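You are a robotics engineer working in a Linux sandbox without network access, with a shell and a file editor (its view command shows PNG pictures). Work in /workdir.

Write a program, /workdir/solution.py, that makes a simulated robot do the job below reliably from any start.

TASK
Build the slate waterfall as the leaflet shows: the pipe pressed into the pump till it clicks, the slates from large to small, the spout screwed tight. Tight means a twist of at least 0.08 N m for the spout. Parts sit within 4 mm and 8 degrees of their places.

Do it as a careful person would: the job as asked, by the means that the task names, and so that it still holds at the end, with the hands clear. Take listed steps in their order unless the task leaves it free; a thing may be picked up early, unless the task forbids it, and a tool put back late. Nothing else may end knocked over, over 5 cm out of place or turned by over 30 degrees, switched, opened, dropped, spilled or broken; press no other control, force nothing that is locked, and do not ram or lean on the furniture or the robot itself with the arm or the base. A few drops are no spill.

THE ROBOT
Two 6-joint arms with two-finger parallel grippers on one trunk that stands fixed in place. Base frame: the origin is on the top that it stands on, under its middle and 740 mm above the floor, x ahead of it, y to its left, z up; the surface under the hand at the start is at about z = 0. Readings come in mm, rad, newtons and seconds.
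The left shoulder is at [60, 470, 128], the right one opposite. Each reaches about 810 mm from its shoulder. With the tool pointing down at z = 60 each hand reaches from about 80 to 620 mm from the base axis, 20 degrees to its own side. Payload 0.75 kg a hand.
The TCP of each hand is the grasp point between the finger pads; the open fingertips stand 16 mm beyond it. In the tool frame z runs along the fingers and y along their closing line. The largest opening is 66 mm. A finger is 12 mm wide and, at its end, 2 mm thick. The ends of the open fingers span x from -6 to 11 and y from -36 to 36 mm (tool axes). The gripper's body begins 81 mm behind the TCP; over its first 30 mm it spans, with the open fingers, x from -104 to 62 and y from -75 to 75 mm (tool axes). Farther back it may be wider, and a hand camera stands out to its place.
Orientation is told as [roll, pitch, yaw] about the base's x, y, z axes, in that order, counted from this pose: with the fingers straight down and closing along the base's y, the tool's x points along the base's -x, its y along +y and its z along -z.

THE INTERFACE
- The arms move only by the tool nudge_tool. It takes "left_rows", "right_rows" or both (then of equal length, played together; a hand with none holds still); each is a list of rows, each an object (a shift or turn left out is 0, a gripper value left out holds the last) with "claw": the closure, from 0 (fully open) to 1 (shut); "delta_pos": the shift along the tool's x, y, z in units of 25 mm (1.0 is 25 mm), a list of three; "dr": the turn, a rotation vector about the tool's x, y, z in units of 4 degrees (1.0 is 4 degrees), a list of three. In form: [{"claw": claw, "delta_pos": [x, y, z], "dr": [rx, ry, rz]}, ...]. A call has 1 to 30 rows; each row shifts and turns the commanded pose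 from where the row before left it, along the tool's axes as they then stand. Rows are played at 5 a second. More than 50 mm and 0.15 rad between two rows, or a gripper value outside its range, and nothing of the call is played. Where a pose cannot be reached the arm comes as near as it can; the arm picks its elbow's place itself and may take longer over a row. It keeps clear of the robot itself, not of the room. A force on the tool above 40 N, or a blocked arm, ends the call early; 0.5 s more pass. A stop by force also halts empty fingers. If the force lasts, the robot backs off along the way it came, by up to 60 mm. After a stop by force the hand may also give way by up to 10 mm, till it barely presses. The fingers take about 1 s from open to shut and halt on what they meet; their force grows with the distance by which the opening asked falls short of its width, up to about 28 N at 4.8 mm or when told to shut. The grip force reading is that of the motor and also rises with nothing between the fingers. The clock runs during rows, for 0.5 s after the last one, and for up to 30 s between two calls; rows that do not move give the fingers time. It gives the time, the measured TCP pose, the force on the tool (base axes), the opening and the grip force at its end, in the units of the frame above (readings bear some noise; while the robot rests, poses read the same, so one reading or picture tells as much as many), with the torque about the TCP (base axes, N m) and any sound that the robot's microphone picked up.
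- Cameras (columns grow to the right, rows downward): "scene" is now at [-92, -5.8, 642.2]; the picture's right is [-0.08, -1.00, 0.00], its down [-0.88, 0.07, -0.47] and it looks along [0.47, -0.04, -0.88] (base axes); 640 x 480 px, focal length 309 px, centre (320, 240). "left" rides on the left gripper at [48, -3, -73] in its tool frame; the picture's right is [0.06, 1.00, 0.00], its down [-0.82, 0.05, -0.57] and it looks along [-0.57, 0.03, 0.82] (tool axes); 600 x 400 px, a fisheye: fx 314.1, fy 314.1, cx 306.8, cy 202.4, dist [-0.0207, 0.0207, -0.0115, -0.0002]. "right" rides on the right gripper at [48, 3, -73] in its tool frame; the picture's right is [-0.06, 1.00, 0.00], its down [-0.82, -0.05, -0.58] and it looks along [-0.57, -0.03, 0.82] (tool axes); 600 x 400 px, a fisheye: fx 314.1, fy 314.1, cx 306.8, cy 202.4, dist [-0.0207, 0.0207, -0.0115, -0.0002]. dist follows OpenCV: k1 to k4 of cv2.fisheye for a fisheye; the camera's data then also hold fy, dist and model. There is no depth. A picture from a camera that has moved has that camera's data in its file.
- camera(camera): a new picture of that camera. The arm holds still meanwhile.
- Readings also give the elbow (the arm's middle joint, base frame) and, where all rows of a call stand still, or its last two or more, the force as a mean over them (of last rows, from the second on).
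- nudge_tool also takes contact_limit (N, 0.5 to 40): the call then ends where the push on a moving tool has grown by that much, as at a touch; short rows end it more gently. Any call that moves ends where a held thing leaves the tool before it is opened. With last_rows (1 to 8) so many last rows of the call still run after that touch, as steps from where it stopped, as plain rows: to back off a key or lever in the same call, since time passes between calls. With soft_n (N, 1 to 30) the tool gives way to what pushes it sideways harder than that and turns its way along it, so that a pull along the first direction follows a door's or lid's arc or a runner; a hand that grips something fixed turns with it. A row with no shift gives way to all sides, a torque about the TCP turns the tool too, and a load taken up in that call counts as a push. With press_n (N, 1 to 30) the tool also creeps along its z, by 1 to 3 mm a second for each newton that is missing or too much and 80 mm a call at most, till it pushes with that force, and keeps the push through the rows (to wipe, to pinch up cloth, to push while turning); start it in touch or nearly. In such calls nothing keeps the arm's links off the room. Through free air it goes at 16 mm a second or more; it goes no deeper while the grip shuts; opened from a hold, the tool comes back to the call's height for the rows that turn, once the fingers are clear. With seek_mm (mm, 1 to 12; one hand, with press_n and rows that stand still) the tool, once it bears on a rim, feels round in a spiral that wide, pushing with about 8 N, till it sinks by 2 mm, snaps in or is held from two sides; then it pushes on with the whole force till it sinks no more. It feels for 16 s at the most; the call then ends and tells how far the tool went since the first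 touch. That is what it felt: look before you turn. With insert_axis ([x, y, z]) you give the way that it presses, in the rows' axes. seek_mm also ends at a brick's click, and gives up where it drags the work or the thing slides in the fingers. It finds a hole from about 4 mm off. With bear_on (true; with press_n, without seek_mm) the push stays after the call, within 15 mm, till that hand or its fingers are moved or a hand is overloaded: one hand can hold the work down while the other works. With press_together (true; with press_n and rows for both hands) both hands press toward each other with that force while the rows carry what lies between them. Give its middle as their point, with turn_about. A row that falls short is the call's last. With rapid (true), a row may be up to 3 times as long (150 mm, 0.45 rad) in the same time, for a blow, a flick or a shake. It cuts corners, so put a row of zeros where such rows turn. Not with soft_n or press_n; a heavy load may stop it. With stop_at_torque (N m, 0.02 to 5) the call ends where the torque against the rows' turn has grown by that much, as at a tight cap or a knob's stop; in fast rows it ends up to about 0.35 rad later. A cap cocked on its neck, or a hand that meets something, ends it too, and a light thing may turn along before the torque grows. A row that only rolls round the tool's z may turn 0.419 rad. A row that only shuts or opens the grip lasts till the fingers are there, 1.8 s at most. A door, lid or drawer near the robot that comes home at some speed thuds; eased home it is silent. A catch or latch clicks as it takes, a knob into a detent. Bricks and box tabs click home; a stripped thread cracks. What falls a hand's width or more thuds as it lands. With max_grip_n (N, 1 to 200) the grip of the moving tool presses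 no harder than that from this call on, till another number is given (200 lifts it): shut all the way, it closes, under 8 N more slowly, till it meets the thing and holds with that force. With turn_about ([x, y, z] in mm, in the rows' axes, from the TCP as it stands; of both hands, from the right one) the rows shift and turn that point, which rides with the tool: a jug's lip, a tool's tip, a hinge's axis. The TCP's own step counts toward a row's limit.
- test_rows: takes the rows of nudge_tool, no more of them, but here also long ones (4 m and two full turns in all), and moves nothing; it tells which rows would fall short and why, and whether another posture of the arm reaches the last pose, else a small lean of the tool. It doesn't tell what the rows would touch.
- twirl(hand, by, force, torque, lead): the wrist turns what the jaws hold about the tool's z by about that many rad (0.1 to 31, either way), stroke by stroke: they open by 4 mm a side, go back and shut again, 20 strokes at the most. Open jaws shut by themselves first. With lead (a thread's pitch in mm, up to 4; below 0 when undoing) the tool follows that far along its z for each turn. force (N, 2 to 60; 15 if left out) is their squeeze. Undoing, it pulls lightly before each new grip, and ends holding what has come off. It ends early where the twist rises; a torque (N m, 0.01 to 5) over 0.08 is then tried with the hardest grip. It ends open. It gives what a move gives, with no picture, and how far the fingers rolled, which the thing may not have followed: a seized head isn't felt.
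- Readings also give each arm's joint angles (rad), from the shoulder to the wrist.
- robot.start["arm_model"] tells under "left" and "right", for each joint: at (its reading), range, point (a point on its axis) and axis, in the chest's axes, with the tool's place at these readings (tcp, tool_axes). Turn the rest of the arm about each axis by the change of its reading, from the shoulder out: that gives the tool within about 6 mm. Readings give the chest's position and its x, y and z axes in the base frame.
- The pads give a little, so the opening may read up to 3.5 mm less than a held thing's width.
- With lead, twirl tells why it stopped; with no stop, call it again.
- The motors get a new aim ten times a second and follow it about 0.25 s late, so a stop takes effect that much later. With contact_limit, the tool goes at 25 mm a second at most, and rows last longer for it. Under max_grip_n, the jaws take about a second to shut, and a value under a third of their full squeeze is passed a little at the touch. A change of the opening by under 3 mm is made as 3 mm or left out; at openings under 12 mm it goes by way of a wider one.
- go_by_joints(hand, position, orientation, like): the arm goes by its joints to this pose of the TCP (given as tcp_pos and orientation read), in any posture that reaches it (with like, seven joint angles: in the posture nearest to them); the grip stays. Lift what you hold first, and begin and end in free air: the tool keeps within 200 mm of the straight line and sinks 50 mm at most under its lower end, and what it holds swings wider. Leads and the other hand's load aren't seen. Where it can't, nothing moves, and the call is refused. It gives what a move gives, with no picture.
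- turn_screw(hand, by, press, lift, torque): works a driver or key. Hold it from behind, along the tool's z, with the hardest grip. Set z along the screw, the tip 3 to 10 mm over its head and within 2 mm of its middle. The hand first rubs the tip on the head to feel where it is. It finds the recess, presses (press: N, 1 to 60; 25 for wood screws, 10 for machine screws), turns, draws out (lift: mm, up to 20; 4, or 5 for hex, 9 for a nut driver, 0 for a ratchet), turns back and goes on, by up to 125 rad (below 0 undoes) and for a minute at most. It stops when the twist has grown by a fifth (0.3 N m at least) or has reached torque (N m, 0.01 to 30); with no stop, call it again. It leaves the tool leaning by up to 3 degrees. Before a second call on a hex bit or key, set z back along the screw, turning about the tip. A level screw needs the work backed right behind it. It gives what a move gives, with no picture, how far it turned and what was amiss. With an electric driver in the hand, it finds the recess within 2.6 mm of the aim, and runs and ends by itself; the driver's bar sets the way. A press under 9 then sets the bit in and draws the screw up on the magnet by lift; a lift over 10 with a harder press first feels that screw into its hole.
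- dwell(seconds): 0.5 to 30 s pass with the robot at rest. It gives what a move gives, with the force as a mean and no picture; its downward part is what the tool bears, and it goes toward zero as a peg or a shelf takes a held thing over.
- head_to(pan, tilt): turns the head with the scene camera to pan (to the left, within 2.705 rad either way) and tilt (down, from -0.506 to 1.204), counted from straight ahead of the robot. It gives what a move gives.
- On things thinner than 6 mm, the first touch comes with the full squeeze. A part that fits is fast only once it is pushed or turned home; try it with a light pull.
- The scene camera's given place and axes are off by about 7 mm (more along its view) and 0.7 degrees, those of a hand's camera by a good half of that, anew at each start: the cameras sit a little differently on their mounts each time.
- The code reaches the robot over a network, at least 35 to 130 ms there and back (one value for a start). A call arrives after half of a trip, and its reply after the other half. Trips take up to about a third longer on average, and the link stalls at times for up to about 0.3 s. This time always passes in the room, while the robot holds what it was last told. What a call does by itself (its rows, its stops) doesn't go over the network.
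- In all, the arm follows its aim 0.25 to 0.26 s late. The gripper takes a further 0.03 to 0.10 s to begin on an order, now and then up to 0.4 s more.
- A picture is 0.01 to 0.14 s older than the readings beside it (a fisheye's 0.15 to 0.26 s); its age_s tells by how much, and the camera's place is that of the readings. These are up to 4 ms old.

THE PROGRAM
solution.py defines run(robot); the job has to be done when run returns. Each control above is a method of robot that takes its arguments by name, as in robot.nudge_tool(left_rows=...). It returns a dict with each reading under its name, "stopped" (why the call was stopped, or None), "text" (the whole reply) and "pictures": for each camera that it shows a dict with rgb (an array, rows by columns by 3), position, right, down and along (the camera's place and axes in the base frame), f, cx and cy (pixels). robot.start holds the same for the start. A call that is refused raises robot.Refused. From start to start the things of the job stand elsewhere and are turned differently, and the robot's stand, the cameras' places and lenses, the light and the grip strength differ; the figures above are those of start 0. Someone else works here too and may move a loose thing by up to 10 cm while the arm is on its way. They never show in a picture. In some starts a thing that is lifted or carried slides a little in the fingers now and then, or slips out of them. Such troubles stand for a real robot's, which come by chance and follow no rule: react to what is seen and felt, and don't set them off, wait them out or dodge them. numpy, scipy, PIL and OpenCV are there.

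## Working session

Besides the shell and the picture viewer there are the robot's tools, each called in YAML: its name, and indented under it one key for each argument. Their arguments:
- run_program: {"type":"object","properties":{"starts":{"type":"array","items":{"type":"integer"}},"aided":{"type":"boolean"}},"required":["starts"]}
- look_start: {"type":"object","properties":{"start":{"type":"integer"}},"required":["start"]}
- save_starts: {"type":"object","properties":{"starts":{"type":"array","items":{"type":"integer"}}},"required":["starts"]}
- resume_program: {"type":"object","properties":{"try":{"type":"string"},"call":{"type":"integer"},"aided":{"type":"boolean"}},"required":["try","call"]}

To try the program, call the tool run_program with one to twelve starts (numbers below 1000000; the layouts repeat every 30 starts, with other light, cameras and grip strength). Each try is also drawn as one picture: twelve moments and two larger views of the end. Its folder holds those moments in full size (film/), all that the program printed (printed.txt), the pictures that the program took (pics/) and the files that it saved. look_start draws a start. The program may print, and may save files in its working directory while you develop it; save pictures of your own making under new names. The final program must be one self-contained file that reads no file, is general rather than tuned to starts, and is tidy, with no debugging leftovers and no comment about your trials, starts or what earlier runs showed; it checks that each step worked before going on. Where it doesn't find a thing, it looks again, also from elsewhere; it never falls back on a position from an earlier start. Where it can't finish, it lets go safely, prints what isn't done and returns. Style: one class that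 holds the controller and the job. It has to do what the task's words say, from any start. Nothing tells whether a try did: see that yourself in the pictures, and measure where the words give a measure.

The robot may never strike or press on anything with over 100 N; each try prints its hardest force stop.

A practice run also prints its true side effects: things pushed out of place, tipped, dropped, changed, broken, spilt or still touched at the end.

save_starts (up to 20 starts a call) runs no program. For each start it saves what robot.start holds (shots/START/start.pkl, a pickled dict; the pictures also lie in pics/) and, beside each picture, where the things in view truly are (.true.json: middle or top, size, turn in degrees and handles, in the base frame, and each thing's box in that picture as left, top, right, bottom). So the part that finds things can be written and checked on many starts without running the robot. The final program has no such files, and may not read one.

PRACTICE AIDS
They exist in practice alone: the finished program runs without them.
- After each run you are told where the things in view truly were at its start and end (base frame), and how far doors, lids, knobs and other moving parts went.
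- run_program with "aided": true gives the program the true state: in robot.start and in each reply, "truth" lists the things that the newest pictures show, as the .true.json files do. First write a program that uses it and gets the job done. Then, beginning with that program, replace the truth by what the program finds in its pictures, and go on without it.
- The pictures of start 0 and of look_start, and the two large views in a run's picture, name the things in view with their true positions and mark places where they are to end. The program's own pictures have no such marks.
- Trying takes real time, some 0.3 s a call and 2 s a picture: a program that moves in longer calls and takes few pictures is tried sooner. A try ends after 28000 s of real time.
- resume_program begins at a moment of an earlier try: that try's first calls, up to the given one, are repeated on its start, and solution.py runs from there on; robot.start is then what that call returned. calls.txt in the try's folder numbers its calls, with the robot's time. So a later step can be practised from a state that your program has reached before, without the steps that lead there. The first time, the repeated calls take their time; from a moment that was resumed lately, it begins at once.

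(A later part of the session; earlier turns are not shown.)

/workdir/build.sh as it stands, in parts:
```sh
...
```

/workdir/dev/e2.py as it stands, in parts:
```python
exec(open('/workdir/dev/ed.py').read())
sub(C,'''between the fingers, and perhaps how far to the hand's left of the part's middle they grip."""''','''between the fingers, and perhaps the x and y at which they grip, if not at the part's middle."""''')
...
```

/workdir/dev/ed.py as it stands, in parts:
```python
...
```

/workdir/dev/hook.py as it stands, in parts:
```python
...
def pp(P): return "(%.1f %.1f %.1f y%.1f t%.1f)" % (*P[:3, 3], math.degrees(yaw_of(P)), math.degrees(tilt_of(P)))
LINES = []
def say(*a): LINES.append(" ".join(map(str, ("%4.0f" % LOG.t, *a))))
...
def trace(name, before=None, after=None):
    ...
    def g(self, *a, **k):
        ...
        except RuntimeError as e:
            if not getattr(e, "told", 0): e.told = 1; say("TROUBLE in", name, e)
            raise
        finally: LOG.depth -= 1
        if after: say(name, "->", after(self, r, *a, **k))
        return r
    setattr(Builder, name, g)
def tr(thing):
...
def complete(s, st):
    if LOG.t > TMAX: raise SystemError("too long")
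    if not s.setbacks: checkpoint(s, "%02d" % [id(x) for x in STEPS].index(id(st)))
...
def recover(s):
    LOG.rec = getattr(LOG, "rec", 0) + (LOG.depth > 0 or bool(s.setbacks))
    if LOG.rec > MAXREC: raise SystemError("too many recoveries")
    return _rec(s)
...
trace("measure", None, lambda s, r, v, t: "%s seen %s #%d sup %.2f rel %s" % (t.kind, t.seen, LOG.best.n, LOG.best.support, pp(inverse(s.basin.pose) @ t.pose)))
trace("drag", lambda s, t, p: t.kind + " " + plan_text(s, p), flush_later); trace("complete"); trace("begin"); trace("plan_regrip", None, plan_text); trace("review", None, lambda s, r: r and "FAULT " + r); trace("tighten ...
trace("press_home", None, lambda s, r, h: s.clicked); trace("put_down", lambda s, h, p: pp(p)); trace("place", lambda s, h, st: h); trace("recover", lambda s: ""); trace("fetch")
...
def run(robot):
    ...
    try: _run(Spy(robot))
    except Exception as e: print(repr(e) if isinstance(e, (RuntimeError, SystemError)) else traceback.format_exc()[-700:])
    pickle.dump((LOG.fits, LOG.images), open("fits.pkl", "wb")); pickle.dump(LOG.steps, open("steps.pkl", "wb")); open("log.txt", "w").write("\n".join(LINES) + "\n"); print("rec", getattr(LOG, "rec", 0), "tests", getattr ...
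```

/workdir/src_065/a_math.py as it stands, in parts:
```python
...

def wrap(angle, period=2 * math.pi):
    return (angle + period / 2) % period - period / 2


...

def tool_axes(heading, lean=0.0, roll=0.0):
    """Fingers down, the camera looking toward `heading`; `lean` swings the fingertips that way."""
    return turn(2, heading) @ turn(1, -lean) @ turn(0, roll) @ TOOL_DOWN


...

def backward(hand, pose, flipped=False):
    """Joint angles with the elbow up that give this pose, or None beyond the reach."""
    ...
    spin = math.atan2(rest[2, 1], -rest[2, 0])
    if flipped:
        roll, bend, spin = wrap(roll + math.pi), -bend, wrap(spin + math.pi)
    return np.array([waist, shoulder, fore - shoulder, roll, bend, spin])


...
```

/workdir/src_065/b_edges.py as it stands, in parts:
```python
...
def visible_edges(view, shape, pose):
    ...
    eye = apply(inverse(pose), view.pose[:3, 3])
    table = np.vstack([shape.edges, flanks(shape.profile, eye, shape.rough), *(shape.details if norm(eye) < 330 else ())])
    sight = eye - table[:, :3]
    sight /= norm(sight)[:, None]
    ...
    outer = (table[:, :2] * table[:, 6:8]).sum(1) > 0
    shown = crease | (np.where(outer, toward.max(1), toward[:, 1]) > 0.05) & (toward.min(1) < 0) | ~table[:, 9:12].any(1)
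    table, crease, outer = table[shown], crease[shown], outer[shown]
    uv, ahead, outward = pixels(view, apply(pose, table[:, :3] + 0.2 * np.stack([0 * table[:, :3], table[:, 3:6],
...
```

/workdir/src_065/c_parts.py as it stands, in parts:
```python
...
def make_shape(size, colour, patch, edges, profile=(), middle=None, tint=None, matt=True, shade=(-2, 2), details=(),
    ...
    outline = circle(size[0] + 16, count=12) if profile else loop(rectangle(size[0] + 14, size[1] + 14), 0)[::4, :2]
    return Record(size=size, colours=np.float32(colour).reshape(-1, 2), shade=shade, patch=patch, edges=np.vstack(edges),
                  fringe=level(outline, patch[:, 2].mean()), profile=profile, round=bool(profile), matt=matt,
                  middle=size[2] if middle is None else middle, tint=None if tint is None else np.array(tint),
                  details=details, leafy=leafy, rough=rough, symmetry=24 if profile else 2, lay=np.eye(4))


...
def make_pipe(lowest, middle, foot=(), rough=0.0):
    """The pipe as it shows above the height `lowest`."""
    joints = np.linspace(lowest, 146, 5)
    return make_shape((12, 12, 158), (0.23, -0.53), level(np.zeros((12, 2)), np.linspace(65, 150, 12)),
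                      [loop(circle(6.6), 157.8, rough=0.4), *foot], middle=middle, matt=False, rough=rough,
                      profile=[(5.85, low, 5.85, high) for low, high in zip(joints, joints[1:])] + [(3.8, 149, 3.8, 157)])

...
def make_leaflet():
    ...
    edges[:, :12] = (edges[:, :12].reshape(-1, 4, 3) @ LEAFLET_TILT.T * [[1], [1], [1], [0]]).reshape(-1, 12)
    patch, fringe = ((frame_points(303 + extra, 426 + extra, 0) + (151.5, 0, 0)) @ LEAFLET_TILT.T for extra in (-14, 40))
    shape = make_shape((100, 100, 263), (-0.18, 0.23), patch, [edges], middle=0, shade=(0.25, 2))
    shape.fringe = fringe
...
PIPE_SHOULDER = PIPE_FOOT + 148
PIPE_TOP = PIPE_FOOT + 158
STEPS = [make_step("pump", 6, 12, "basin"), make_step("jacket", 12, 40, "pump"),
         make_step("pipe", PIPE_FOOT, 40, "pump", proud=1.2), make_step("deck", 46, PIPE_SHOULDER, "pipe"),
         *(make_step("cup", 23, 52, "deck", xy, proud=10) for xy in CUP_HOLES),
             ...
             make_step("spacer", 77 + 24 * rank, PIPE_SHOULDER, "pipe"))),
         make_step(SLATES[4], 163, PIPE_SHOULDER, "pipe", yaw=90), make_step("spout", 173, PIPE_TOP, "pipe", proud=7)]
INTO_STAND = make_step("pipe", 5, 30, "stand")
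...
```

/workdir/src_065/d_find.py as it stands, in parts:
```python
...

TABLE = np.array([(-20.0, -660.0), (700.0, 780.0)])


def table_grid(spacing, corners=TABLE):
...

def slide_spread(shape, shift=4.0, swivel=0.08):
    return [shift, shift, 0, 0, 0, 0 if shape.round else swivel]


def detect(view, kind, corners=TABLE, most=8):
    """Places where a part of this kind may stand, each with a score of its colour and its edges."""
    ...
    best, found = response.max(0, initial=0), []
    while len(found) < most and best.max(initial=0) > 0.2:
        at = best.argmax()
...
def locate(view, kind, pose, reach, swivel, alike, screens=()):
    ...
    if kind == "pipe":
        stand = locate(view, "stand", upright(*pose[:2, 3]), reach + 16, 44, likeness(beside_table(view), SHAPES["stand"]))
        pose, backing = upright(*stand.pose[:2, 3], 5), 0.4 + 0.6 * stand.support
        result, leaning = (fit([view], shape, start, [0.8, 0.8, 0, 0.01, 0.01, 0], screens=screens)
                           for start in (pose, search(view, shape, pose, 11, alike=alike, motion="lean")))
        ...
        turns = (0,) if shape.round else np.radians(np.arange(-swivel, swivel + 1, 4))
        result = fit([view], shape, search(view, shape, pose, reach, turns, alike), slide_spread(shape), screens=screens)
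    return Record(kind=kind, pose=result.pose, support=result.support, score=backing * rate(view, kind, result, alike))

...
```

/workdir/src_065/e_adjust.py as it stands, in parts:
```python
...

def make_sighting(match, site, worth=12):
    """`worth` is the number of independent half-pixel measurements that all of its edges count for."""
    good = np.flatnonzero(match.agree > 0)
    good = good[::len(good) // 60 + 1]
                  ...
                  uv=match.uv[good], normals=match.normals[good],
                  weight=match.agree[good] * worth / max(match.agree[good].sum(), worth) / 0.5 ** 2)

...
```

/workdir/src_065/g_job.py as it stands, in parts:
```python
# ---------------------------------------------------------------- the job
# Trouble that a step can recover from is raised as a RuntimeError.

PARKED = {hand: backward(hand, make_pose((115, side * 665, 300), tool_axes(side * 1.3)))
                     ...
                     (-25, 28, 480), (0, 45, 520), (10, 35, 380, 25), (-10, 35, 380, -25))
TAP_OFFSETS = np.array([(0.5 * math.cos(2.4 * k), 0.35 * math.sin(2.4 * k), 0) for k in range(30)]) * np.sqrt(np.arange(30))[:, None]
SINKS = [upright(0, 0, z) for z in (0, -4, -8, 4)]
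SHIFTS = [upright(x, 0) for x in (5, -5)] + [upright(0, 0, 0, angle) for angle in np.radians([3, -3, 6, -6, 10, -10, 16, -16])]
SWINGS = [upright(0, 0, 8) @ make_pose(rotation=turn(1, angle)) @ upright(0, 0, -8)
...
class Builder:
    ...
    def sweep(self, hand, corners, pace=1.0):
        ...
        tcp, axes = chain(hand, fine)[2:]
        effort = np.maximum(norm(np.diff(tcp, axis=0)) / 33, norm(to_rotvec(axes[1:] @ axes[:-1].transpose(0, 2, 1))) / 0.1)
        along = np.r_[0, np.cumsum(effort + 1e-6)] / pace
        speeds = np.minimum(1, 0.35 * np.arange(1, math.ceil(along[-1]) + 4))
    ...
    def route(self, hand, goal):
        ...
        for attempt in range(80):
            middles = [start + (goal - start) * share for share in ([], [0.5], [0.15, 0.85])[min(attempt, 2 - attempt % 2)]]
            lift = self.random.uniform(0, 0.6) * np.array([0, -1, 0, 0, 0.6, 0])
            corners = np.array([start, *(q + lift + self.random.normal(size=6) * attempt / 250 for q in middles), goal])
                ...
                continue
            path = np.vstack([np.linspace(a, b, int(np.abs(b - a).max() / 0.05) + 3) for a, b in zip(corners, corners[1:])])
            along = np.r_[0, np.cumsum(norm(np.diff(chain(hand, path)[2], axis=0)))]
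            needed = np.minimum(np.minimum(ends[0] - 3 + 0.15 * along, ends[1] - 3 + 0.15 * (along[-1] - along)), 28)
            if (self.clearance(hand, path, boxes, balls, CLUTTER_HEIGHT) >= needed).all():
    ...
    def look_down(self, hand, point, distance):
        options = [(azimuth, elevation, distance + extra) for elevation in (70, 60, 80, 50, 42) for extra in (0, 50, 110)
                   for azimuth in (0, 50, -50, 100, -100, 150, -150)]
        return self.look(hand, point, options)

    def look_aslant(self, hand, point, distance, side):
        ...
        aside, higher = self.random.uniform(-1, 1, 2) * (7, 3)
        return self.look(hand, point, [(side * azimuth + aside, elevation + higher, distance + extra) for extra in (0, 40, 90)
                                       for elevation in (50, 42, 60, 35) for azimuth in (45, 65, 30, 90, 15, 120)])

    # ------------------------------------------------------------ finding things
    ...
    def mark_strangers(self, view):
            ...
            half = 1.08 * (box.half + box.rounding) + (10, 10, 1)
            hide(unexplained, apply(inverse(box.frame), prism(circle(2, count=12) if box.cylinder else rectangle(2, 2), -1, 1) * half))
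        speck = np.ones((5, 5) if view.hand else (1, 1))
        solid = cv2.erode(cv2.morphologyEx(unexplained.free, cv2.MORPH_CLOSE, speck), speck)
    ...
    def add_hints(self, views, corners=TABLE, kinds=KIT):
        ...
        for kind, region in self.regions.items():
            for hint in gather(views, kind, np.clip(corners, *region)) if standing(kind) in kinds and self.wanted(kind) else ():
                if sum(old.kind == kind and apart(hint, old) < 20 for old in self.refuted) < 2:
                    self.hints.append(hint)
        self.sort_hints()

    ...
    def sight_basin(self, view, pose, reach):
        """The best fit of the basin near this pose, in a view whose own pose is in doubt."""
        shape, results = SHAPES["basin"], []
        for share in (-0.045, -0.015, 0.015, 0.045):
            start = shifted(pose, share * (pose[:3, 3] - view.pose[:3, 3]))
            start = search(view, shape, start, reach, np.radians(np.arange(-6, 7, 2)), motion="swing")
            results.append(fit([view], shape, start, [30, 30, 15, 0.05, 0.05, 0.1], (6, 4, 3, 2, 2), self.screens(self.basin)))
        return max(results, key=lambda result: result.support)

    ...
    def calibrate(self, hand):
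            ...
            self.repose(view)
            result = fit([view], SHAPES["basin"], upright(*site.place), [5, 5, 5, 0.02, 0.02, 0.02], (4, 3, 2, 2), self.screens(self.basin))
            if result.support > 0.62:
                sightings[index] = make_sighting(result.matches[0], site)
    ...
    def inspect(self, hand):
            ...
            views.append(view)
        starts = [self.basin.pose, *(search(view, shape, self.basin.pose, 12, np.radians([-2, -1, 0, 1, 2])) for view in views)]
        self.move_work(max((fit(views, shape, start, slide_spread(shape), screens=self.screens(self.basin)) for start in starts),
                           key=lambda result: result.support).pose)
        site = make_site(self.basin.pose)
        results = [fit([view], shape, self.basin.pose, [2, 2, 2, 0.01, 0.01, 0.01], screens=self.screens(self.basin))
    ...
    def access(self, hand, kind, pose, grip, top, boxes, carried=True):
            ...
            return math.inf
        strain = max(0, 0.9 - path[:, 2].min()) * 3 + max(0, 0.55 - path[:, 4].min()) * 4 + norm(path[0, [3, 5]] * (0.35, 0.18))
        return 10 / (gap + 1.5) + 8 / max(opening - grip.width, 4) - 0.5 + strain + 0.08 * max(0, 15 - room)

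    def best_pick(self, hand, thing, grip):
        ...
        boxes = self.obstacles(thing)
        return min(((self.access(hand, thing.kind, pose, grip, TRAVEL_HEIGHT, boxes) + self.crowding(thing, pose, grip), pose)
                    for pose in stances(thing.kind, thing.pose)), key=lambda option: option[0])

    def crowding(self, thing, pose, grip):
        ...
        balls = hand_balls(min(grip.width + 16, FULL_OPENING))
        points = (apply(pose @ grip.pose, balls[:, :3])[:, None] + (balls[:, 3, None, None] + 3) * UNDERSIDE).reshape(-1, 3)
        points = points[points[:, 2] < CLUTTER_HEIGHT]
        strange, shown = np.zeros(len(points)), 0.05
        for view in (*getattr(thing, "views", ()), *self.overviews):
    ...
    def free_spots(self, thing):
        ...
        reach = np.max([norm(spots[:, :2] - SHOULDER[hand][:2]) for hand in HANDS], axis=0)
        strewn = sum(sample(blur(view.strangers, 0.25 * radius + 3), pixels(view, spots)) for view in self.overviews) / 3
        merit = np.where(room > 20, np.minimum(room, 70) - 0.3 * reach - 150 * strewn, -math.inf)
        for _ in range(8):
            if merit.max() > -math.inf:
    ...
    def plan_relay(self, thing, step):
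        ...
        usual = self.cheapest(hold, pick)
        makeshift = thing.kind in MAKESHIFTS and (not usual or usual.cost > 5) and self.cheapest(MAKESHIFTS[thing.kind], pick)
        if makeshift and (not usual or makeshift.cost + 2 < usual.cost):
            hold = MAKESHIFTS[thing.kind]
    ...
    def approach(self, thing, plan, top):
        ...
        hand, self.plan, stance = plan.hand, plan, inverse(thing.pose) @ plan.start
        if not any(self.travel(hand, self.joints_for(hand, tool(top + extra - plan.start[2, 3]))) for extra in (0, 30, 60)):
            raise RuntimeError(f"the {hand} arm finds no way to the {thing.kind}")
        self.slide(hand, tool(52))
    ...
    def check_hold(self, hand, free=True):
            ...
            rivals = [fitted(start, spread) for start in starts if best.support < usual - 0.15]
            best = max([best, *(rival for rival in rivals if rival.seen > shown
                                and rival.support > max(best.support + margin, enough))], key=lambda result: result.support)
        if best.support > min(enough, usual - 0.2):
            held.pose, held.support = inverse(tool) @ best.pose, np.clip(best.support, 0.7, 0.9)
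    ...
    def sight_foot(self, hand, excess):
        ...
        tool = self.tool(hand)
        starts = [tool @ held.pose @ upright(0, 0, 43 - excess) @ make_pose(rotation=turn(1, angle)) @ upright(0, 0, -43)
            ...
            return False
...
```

```bash
cd /workdir && python3 - <<'E'
exec(open('/workdir/dev/ed.py').read())
sub(A,'''def wrap(angle, period=2 * math.pi):
    return (angle + period / 2) % period - period / 2''','''def wrap(angle):
    return (angle + math.pi) % (2 * math.pi) - math.pi''')
sub(A,'def tool_axes(heading, lean=0.0, roll=0.0):','def tool_axes(heading, lean=0.0):')
sub(A,'turn(1, -lean) @ turn(0, roll) @ TOOL_DOWN','turn(1, -lean) @ TOOL_DOWN')
sub(A,'def backward(hand, pose, flipped=False):','def backward(hand, pose):')
sub(A,'''    if flipped:
        roll, bend, spin = wrap(roll + math.pi), -bend, wrap(spin + math.pi)
''','')
sub(D,'''def slide_spread(shape, shift=4.0, swivel=0.08):
    return [shift, shift, 0, 0, 0, 0 if shape.round else swivel]''','''def slide_spread(shape):
    return [4, 4, 0, 0, 0, 0 if shape.round else 0.08]''')
sub(D,'def detect(view, kind, corners=TABLE, most=8):','def detect(view, kind, corners):')
sub(D,'len(found) < most','len(found) < MOST_CANDIDATES')
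sub(D,'''780.0)])
''','''780.0)])
MOST_CANDIDATES = 8
''')
sub(E,'''def make_sighting(match, site, worth=12):
    """`worth` is the number of independent half-pixel measurements that all of its edges count for."""
''','''def make_sighting(match, site):
    """All of its edges together count for twelve independent half-pixel measurements."""
''')
sub(E,'match.agree[good] * worth / max(match.agree[good].sum(), worth)','match.agree[good] * 12 / max(match.agree[good].sum(), 12)')
sub(B,'''    table = np.vstack([shape.edges, flanks(shape.profile, eye, shape.rough), *(shape.details if norm(eye) < 330 else ())])
''','''    details = shape.details if norm(eye) < 330 else ()
    table = np.vstack([shape.edges, flanks(shape.profile, eye, shape.rough), *details])
''')
sub(B,'''    shown = crease | (np.where(outer, toward.max(1), toward[:, 1]) > 0.05) & (toward.min(1) < 0) | ~table[:, 9:12].any(1)
''','''    outline = (np.where(outer, toward.max(1), toward[:, 1]) > 0.05) & (toward.min(1) < 0)
    shown = crease | outline | ~table[:, 9:12].any(1)
''')
sub(C,'''    return Record(size=size, colours=np.float32(colour).reshape(-1, 2), shade=shade, patch=patch, edges=np.vstack(edges),
                  fringe=level(outline, patch[:, 2].mean()), profile=profile, round=bool(profile), matt=matt,
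                  middle=size[2] if middle is None else middle, tint=None if tint is None else np.array(tint),
                  details=details, leafy=leafy, rough=rough, symmetry=24 if profile else 2, lay=np.eye(4))''',
'''    return Record(size=size, colours=np.float32(colour).reshape(-1, 2), shade=shade, patch=patch,
                  fringe=level(outline, patch[:, 2].mean()), edges=np.vstack(edges), details=details, rough=rough,
                  profile=profile, round=bool(profile), symmetry=24 if profile else 2, lay=np.eye(4),
                  middle=size[2] if middle is None else middle, tint=None if tint is None else np.array(tint),
                  matt=matt, leafy=leafy)''')
sub(C,'''    joints = np.linspace(lowest, 146, 5)
''','''    joints = np.linspace(lowest, 146, 5)
    profile = [(5.85, low, 5.85, high) for low, high in zip(joints, joints[1:])] + [(3.8, 149, 3.8, 157)]
''')
sub(C,'''*foot], middle=middle, matt=False, rough=rough,
                      profile=[(5.85, low, 5.85, high) for low, high in zip(joints, joints[1:])] + [(3.8, 149, 3.8, 157)])''',
'''*foot], profile, middle, matt=False, rough=rough)''')
sub(C,'''(151.5, 0, 0)) @ LEAFLET_TILT.T for extra in (-14, 40))''','''(151.5, 0, 0)) @ LEAFLET_TILT.T
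                     for extra in (-14, 40))''')
sub(D,'''        stand = locate(view, "stand", upright(*pose[:2, 3]), reach + 16, 44, likeness(beside_table(view), SHAPES["stand"]))
''','''        stand = locate(view, "stand", upright(*pose[:2, 3]), reach + 16, 44,
                       likeness(beside_table(view), SHAPES["stand"]))
''')
sub(D,'''        result = fit([view], shape, search(view, shape, pose, reach, turns, alike), slide_spread(shape), screens=screens)
''','''        start = search(view, shape, pose, reach, turns, alike)
        result = fit([view], shape, start, slide_spread(shape), screens=screens)
''')
sub(G,'''TAP_OFFSETS = np.array([(0.5 * math.cos(2.4 * k), 0.35 * math.sin(2.4 * k), 0) for k in range(30)]) * np.sqrt(np.arange(30))[:, None]''',
'''TAP_OFFSETS = np.array([math.sqrt(k) * (turn(2, 2.4 * k) @ (1, 0, 0)) * (0.5, 0.35, 0) for k in range(30)])''')
sub(G,'''SHIFTS = [upright(x, 0) for x in (5, -5)] + [upright(0, 0, 0, angle) for angle in np.radians([3, -3, 6, -6, 10, -10, 16, -16])]''',
'''SHIFTS = [upright(5, 0), upright(-5, 0),
          *(upright(0, 0, 0, angle) for size in np.radians([3, 6, 10, 16]) for angle in (size, -size))]''')
sub(G,'''        effort = np.maximum(norm(np.diff(tcp, axis=0)) / 33, norm(to_rotvec(axes[1:] @ axes[:-1].transpose(0, 2, 1))) / 0.1)
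''','''        swivels = norm(to_rotvec(axes[1:] @ axes[:-1].transpose(0, 2, 1)))
        effort = np.maximum(norm(np.diff(tcp, axis=0)) / 33, swivels / 0.1)
''')
sub(G,'''            middles = [start + (goal - start) * share for share in ([], [0.5], [0.15, 0.85])[min(attempt, 2 - attempt % 2)]]
''','''            shares = ([], [0.5], [0.15, 0.85])[min(attempt, 2 - attempt % 2)]
            middles = [start + (goal - start) * share for share in shares]
''')
sub(G,'''            path = np.vstack([np.linspace(a, b, int(np.abs(b - a).max() / 0.05) + 3) for a, b in zip(corners, corners[1:])])
''','''            path = np.vstack([np.linspace(a, b, int(np.abs(b - a).max() / 0.05) + 3)
                              for a, b in zip(corners, corners[1:])])
''')
sub(G,'''        options = [(azimuth, elevation, distance + extra) for elevation in (70, 60, 80, 50, 42) for extra in (0, 50, 110)
                   for azimuth in (0, 50, -50, 100, -100, 150, -150)]
''','''        options = [(azimuth, elevation, distance + extra) for elevation in (70, 60, 80, 50, 42)
                   for extra in (0, 50, 110) for azimuth in (0, 50, -50, 100, -100, 150, -150)]
''')
sub(G,'''        return self.look(hand, point, [(side * azimuth + aside, elevation + higher, distance + extra) for extra in (0, 40, 90)
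                                       for elevation in (50, 42, 60, 35) for azimuth in (45, 65, 30, 90, 15, 120)])
''','''        options = [(side * azimuth + aside, elevation + higher, distance + extra) for extra in (0, 40, 90)
                   for elevation in (50, 42, 60, 35) for azimuth in (45, 65, 30, 90, 15, 120)]
        return self.look(hand, point, options)
''')
sub(G,'''            hide(unexplained, apply(inverse(box.frame), prism(circle(2, count=12) if box.cylinder else rectangle(2, 2), -1, 1) * half))
''','''            unit = prism(circle(2, count=12) if box.cylinder else rectangle(2, 2), -1, 1)
            hide(unexplained, apply(inverse(box.frame), unit * half))
''')
sub(G,'''            for hint in gather(views, kind, np.clip(corners, *region)) if standing(kind) in kinds and self.wanted(kind) else ():
                if sum(old.kind == kind and apart(hint, old) < 20 for old in self.refuted) < 2:
                    self.hints.append(hint)
''','''            if standing(kind) in kinds and self.wanted(kind):
                self.hints += [hint for hint in gather(views, kind, np.clip(corners, *region))
                               if sum(old.kind == kind and apart(hint, old) < 20 for old in self.refuted) < 2]
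''')
sub(G,'''        shape, results = SHAPES["basin"], []
''','''        shape, screens, results = SHAPES["basin"], self.screens(self.basin), []
''')
sub(G,'''(6, 4, 3, 2, 2), self.screens(self.basin)))
        return max(results''','''(6, 4, 3, 2, 2), screens))
        return max(results''')
sub(G,'''[5, 5, 5, 0.02, 0.02, 0.02], (4, 3, 2, 2), self.screens(self.basin))''','''[5, 5, 5, 0.02, 0.02, 0.02], (4, 3, 2, 2),
                         self.screens(self.basin))''')
sub(G,'''        starts = [self.basin.pose, *(search(view, shape, self.basin.pose, 12, np.radians([-2, -1, 0, 1, 2])) for view in views)]
        self.move_work(max((fit(views, shape, start, slide_spread(shape), screens=self.screens(self.basin)) for start in starts),
                           key=lambda result: result.support).pose)
''','''        starts = [search(view, shape, self.basin.pose, 12, np.radians([-2, -1, 0, 1, 2])) for view in views]
        results = [fit(views, shape, start, slide_spread(shape), screens=self.screens(self.basin))
                   for start in (self.basin.pose, *starts)]
        self.move_work(max(results, key=lambda result: result.support).pose)
''')
sub(G,'''        strain = max(0, 0.9 - path[:, 2].min()) * 3 + max(0, 0.55 - path[:, 4].min()) * 4 + norm(path[0, [3, 5]] * (0.35, 0.18))
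''','''        stretch = max(0, 0.9 - path[:, 2].min()) * 3 + max(0, 0.55 - path[:, 4].min()) * 4
        strain = stretch + norm(path[0, [3, 5]] * (0.35, 0.18))
''')
sub(G,'''        return min(((self.access(hand, thing.kind, pose, grip, TRAVEL_HEIGHT, boxes) + self.crowding(thing, pose, grip), pose)
                    for pose in stances(thing.kind, thing.pose)), key=lambda option: option[0])
''','''        options = [(self.access(hand, thing.kind, pose, grip, TRAVEL_HEIGHT, boxes) + self.crowding(thing, pose, grip),
                    pose) for pose in stances(thing.kind, thing.pose)]
        return min(options, key=lambda option: option[0])
''')
sub(G,'''        points = (apply(pose @ grip.pose, balls[:, :3])[:, None] + (balls[:, 3, None, None] + 3) * UNDERSIDE).reshape(-1, 3)
        points = points[points[:, 2] < CLUTTER_HEIGHT]
''','''        points = apply(pose @ grip.pose, balls[:, :3])[:, None] + (balls[:, 3, None, None] + 3) * UNDERSIDE
        points = points[points[..., 2] < CLUTTER_HEIGHT]
''')
sub(G,'''        strewn = sum(sample(blur(view.strangers, 0.25 * radius + 3), pixels(view, spots)) for view in self.overviews) / 3
        merit = np.where(room > 20, np.minimum(room, 70) - 0.3 * reach - 150 * strewn, -math.inf)
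''','''        strewn = sum(sample(blur(view.strangers, 0.25 * radius + 3), pixels(view, spots)) for view in self.overviews)
        merit = np.where(room > 20, np.minimum(room, 70) - 0.3 * reach - 50 * strewn, -math.inf)
''')
sub(G,'''        makeshift = thing.kind in MAKESHIFTS and (not usual or usual.cost > 5) and self.cheapest(MAKESHIFTS[thing.kind], pick)
''','''        cramped = not usual or usual.cost > 5
        makeshift = cramped and thing.kind in MAKESHIFTS and self.cheapest(MAKESHIFTS[thing.kind], pick)
''')
sub(G,'''        if not any(self.travel(hand, self.joints_for(hand, tool(top + extra - plan.start[2, 3]))) for extra in (0, 30, 60)):
''','''        lift = top - plan.start[2, 3]
        if not any(self.travel(hand, self.joints_for(hand, tool(lift + extra))) for extra in (0, 30, 60)):
''')
sub(G,'''            best = max([best, *(rival for rival in rivals if rival.seen > shown
                                and rival.support > max(best.support + margin, enough))], key=lambda result: result.support)
''','''            better = [rival for rival in rivals
                      if rival.seen > shown and rival.support > max(best.support + margin, enough)]
            best = max(better, key=lambda result: result.support, default=best)
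''')
sub(G,'''        starts = [tool @ held.pose @ upright(0, 0, 43 - excess) @ make_pose(rotation=turn(1, angle)) @ upright(0, 0, -43)
                  for angle in (0, 0.04, -0.04, 0.08, -0.08)]
''','''        starts = [tool @ held.pose @ make_pose((0, 0, 43 - excess), turn(1, angle)) @ upright(0, 0, -43)
                  for angle in (0, 0.04, -0.04, 0.08, -0.08)]
''')
sub(G,'''        heights = np.r_[np.arange(step.entry - 12, step.rest + 3, -5), np.arange(step.rest + 1, step.place[2, 3] - 12, -3)]
''','''        heights = np.r_[np.arange(step.entry - 12, step.rest + 3, -5),
                        np.arange(step.rest + 1, step.place[2, 3] - 12, -3)]
''')
sub(G,'''"""Lifts the deck off the basin's rim and lowers it again, a little aside and turned each time, till it is in."""
''','''"""Lifts the deck off the basin's rim and lowers it again, a bit aside and turned each time, till it is in."""
        heights = step.rest + np.arange(15, -7, -3)
''')
sub(G,'''            if self.lower(hand, lambda height: shifted(pose, height * UP), step.rest + np.array([15, 12, 9, 6, 3, 0, -3, -6])) \\
                    and self.seated(hand, step):
''','''            if self.lower(hand, lambda height: shifted(pose, height * UP), heights) and self.seated(hand, step):
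''')
sub(G,'''        self.hints.append(Record(kind=held.kind, pose=upright(*there[:2, 3], 5 * (held.kind == "pipe"), yaw_of(there)), score=2.0))
''','''        there = upright(*there[:2, 3], INTO_STAND.rest if held.kind == "pipe" else 0, yaw_of(there))
        self.hints.append(Record(kind=held.kind, pose=there, score=2.0))
''')
sub(G,'''            self.lower(hand, lambda height: shifted(start, (height - start[2, 3]) * UP), np.arange(start[2, 3], -10, -4))
''','''            self.lower(hand, lambda height: shifted(start, (height - start[2, 3]) * UP),
                       np.arange(start[2, 3], -10, -4))
''')
E
./build.sh final; for f in src/*.py; do awk -v f=$f 'length>120{print f":"NR": "$0}' $f; done; grep -n "slide_spread(.*,\|detect(" dev/*.py src/*.py | grep -v "slide_spread(shape)" | head
```

```text
dev/t20.py:14:    v=make_view(L[1]['pictures']['scene']); F=detect(v,'leaflet',[(400,-300),(700,600)],3); V.append((v,F[0].pose)); print(s,F[0].pose[:2,3],F[0].score)
dev/t21.py:10:    LF=sorted([c for v in V for c in detect(v,'leaflet',[(430,-1100),(700,600)],4)],key=lambda c:-c.score); keep=[]
dev/t21.py:17:        for v in V: C+=detect(v,k)
dev/t50.py:9:        a=sorted([h for g in FALLEN if standing(g)==k for h in detect(V,g,cor)],key=lambda h:-h.score); t=time.time()-t; b=detect(V,k,cor)
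dev/t53.py:11:    L=detect(v,'fallen pipe',[(100,120),(200,240)]); print(f(L))
dev/t54.py:8:        print(v[0],c[:2],' '.join('%s(%.0f %.0f y%.0f %.2f)'%(k,*x.pose[:2,3],math.degrees(yaw_of(x.pose)),x.score) for k in sys.argv[2:] for x in detect(V,k,cor)[:3] if x.score>.4))
src/d_find.py:43:def detect(view, kind, corners):
src/d_find.py:95:    found = [(view, hint) for view in views for hint in detect(view, kind, corners)]
```

```bash
cd /workdir && ls runs/065_start204 | head -40; ls dev; cat runs/065_start204/printed.txt | tail -3; ls runs/065_start204/film | head -20
```

```text
calls.txt
ck_00_53.pkl
ck_01_103.pkl
ck_02_165.pkl
ck_03_256.pkl
ck_04_350.pkl
ck_05_437.pkl
ck_06_491.pkl
ck_07_740.pkl
ck_08_1711.pkl
ck_09_1887.pkl
ck_10_2106.pkl
ck_11_2197.pkl
ck_12_2308.pkl
ck_13_2411.pkl
ck_14_2491.pkl
ck_15_2860.pkl
ck_tight_3924.pkl
film
film.png
fits.pkl
log.txt
pics
printed.txt
solution.py
steps.pkl
base_explore.py
basinfits.pkl
cal1.pkl
cal2.pkl
cal3.pkl
cl.py
collect.py
crowd.py
e1.py
e2.py
ed.py
exp1.py
exp10.py
exp11.py
exp12.py
exp13.py
exp14.py
exp15.py
exp2.py
exp3.py
exp4.py
exp5.py
exp6.py
exp7.py
exp8.py
exp9.py
exp_sc.py
fitm.py
fitm2.py
hf.py
holds.py
hook.py
kin.py
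kin0.py
leaf.pkl
lib.py
lst.py
mc.py
mont.py
motion_test.py
oracle.py
others.py
ov.py
p1.txt
p2.txt
plan.py
plan2.py
pnpdeck.py
raw.py
rehold.py
sc.py
sc2.py
sc3.py
sc4.py
sc5.py
sc6.py
sc7.py
sc8.py
scan.py
shapes0.py
showlog.py
t.py
t1.py
t10.py
t11.py
t12.py
t13.py
t14.py
t15.py
t16.py
t17.py
t18.py
t19.py
t2.py
t20.py
t21.py
t22.py
t3.py
t30.py
t31.py
t32.py
t33.py
t34.py
t35.py
t36.py
t37.py
t4.py
t40.py
t41.py
t42.py
t43.py
t44.py
t5.py
t50.py
t51.py
t52.py
t53.py
t54.py
t5b.py
t6.py
t7.py
t8.py
t9.py
views.pkl
The waterfall is built.
rec 1 tests 2713 END t=2567 cpu=274 pics=157
00_0s.png
01_48s.png
02_134s.png
03_213s.png
04_417s.png
05_650s.png
06_891s.png
07_1098s.png
08_1502s.png
09_1846s.png
10_2387s.png
11_2567s.png
```

```bash
cd /workdir && for r in runs/065_start20*; do echo $r; grep -E "measure -> smallest|measure -> spout" $r/log.txt | cut -c1-120;  grep -E "stroke ->" $r/log.txt | tail -3| cut -c1-120; done 2>/dev/null
```

```text
runs/065_start202
1508 measure -> smallest slate seen True #816 sup 0.88 rel (2.3 4.1 164.2 y88.6 t1.3)
1578 measure -> spout seen True #837 sup 0.86 rel (1.1 3.8 180.7 y60.0 t1.0)
1601 measure -> spout seen True #849 sup 0.85 rel (0.5 3.7 180.4 y60.0 t1.5)
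1932 measure -> spout seen True #863 sup 0.88 rel (-0.2 0.2 175.1 y60.0 t0.4)
1851 stroke -> 4 4 5 1 0 -0 -1 2 0 -3 -1 3 2 3 -3 4 0 1 2 2
1890 stroke -> 4 1 2 5 2 2 4 2 2 7 2 2 0 -1 3 -0 4 0 12 20
1909 stroke -> 22 21
runs/065_start203
1706 measure -> smallest slate seen True #898 sup 0.87 rel (-0.5 -0.6 163.2 y-87.3 t0.9)
1836 measure -> spout seen True #920 sup 0.82 rel (-0.1 -0.1 180.2 y-150.0 t0.2)
2170 measure -> spout seen True #932 sup 0.86 rel (-0.3 0.5 175.2 y-150.0 t0.5)
2087 stroke -> 0 1 -2 4 1 2 3 5 3 -3 -1 1 2 1 3 4 -2 0 0 3
2127 stroke -> 1 2 6 0 1 2 2 3 2 3 3 2 -0 2 2 -2 -1 3 9 19
2146 stroke -> 22 24
runs/065_start204
1793 measure -> smallest slate seen True #832 sup 0.76 rel (0.2 1.3 163.0 y-89.9 t1.1)
2069 measure -> smallest slate seen True #859 sup 0.90 rel (1.0 0.5 163.3 y-90.9 t0.8)
2199 measure -> spout seen True #879 sup 0.84 rel (0.2 0.7 180.3 y-45.0 t0.7)
2222 measure -> spout seen True #890 sup 0.89 rel (-0.5 1.8 180.2 y-45.0 t0.3)
2555 measure -> spout seen True #904 sup 0.88 rel (-0.5 0.8 175.2 y-45.0 t0.3)
2473 stroke -> 4 2 3 0 0 4 -3 2 4 0 3 6 3 1 -1 1 -1 -1 6 1
2513 stroke -> 4 4 2 -1 2 2 2 4 4 4 8 5 2 3 2 4 -3 4 9 16
2531 stroke -> 27
runs/065_start205
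runs/065_start206
1360 measure -> smallest slate seen True #740 sup 0.90 rel (1.1 -1.9 163.2 y-90.5 t0.9)
1426 measure -> spout seen True #761 sup 0.87 rel (1.0 -3.1 180.6 y-30.0 t0.1)
1776 measure -> spout seen True #775 sup 0.84 rel (-0.1 0.1 175.4 y-30.0 t0.4)
1718 stroke -> 2 -3 1 5 0 -1 -0 0 5 4
1742 stroke -> 5 -1 4 -0 0 2 5 3 10 16
1756 stroke -> 18 14
runs/065_start207
1346 measure -> smallest slate seen True #785 sup 0.93 rel (-0.1 0.1 163.7 y89.0 t1.1)
1409 measure -> spout seen True #805 sup 0.86 rel (0.7 0.6 180.3 y75.0 t0.5)
1733 measure -> spout seen True #820 sup 0.82 rel (0.3 0.3 175.6 y75.0 t0.4)
1652 stroke -> -3 0 5 3 3 -2 3 -3 4 -1 -2 2 -3 -0 -1 0 2 2 -1 5
1691 stroke -> 4 3 4 3 -3 1 -1 2 1 7 -2 5 -0 3 2 2 1 4 5 12
1711 stroke -> 21 30
runs/065_start208
1538 measure -> smallest slate seen True #949 sup 0.70 rel (1.3 2.8 163.0 y86.9 t0.6)
1606 measure -> spout seen True #970 sup 0.81 rel (0.7 3.1 180.8 y60.0 t0.2)
1629 measure -> spout seen True #982 sup 0.89 rel (0.5 2.7 180.4 y60.0 t1.0)
1959 measure -> spout seen True #993 sup 0.88 rel (-0.3 -0.2 175.0 y60.0 t0.3)
1878 stroke -> 2 -0 6 -2 5 2 2 -1 6 -1 3 3 4 -0 3 2 -1 3 2 3
1918 stroke -> 1 -2 4 4 2 0 -0 1 1 -2 -2 1 5 1 -1 6 1 3 11 15
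1936 stroke -> 26
runs/065_start209
1426 measure -> smallest slate seen True #791 sup 0.87 rel (-0.7 -5.6 163.5 y-90.7 t1.2)
1483 measure -> spout seen True #812 sup 0.87 rel (-0.6 -5.0 180.6 y-105.0 t1.4)
1506 measure -> spout seen True #823 sup 0.88 rel (0.2 -4.1 180.4 y-105.0 t1.4)
1836 measure -> spout seen True #835 sup 0.90 rel (0.1 -0.2 175.2 y-105.0 t0.2)
1755 stroke -> 5 2 4 -4 3 -0 4 5 2 1 0 2 2 2 -2 -0 1 5 1 2
1794 stroke -> 2 1 1 3 0 2 2 2 0 3 1 3 4 3 2 -0 5 6 12 17
1812 stroke -> 17 27
```

```bash
cd /workdir && python3 - <<'E'
exec(open('/workdir/dev/ed.py').read())
sub(C,'''PIPE_TOP = PIPE_FOOT + 158
''','''PIPE_TOP = PIPE_FOOT + 158
SPOUT_DRAG = 2  # degrees by which the spout turns the last slate back as it comes tight
''')
sub(C,'''         make_step(SLATES[4], 163, PIPE_SHOULDER, "pipe", yaw=90), make_step("spout", 173, PIPE_TOP, "pipe", proud=7)]''',
'''         make_step(SLATES[4], 163, PIPE_SHOULDER, "pipe", yaw=90 + SPOUT_DRAG),
         make_step("spout", 173, PIPE_TOP, "pipe", proud=7)]''')
sub(G,'''            except RuntimeError:
                self.setbacks''','''            except Exception:
                self.setbacks''')
sub(G,'''        with contextlib.suppress(RuntimeError):
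            self.begin_steering''','''        with contextlib.suppress(Exception):
            self.begin_steering''')
sub(G,'''        with contextlib.suppress(RuntimeError):
            self.recover()''','''        with contextlib.suppress(Exception):
            self.recover()''')
sub(G,'''        except RuntimeError as trouble:
            self.remarks.append(f"{trouble}; not''','''        except Exception as trouble:
            self.remarks.append(f"{trouble}; not''')
sub(G,'''        except RuntimeError as trouble:
            self.remarks.append(f"the hands''','''        except Exception as trouble:
            self.remarks.append(f"the hands''')
sub(G,'''# Trouble that a step can recover from is raised as a RuntimeError.
''','''# A check that fails raises a RuntimeError. After any trouble the hands are freed and the step is tried again.
''')
sub(H,'''            if not getattr(e, "told", 0): e.told = 1; say("TROUBLE in", name, e)
            raise
''','''            if not getattr(e, "told", 0): e.told = 1; say("TROUBLE in", name, e)
            raise
        except Exception as e:
            if not getattr(e, "told", 0): e.told = 1; say("TROUBLE CRASH in", name, traceback.format_exc()[-900:]); print("CRASH", traceback.format_exc()[-500:])
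            raise
''')
sub(H,'raise SystemError("too long")','raise Abort("too long")')
sub(H,'raise SystemError("too many recoveries")','raise Abort("too many recoveries")')
sub(H,'LINES = []','class Abort(BaseException): pass\nLINES = []')
sub(H,'except Exception as e: print(repr(e) if isinstance(e, (RuntimeError, SystemError))','except (Exception, Abort) as e: print(repr(e) if isinstance(e, (RuntimeError, Abort))')
sub(H,'trace("drag",','trace("withdraw"); trace("give_up", lambda s, h: h); trace("drag",')
E
./build.sh
```

```text
(no output)
```

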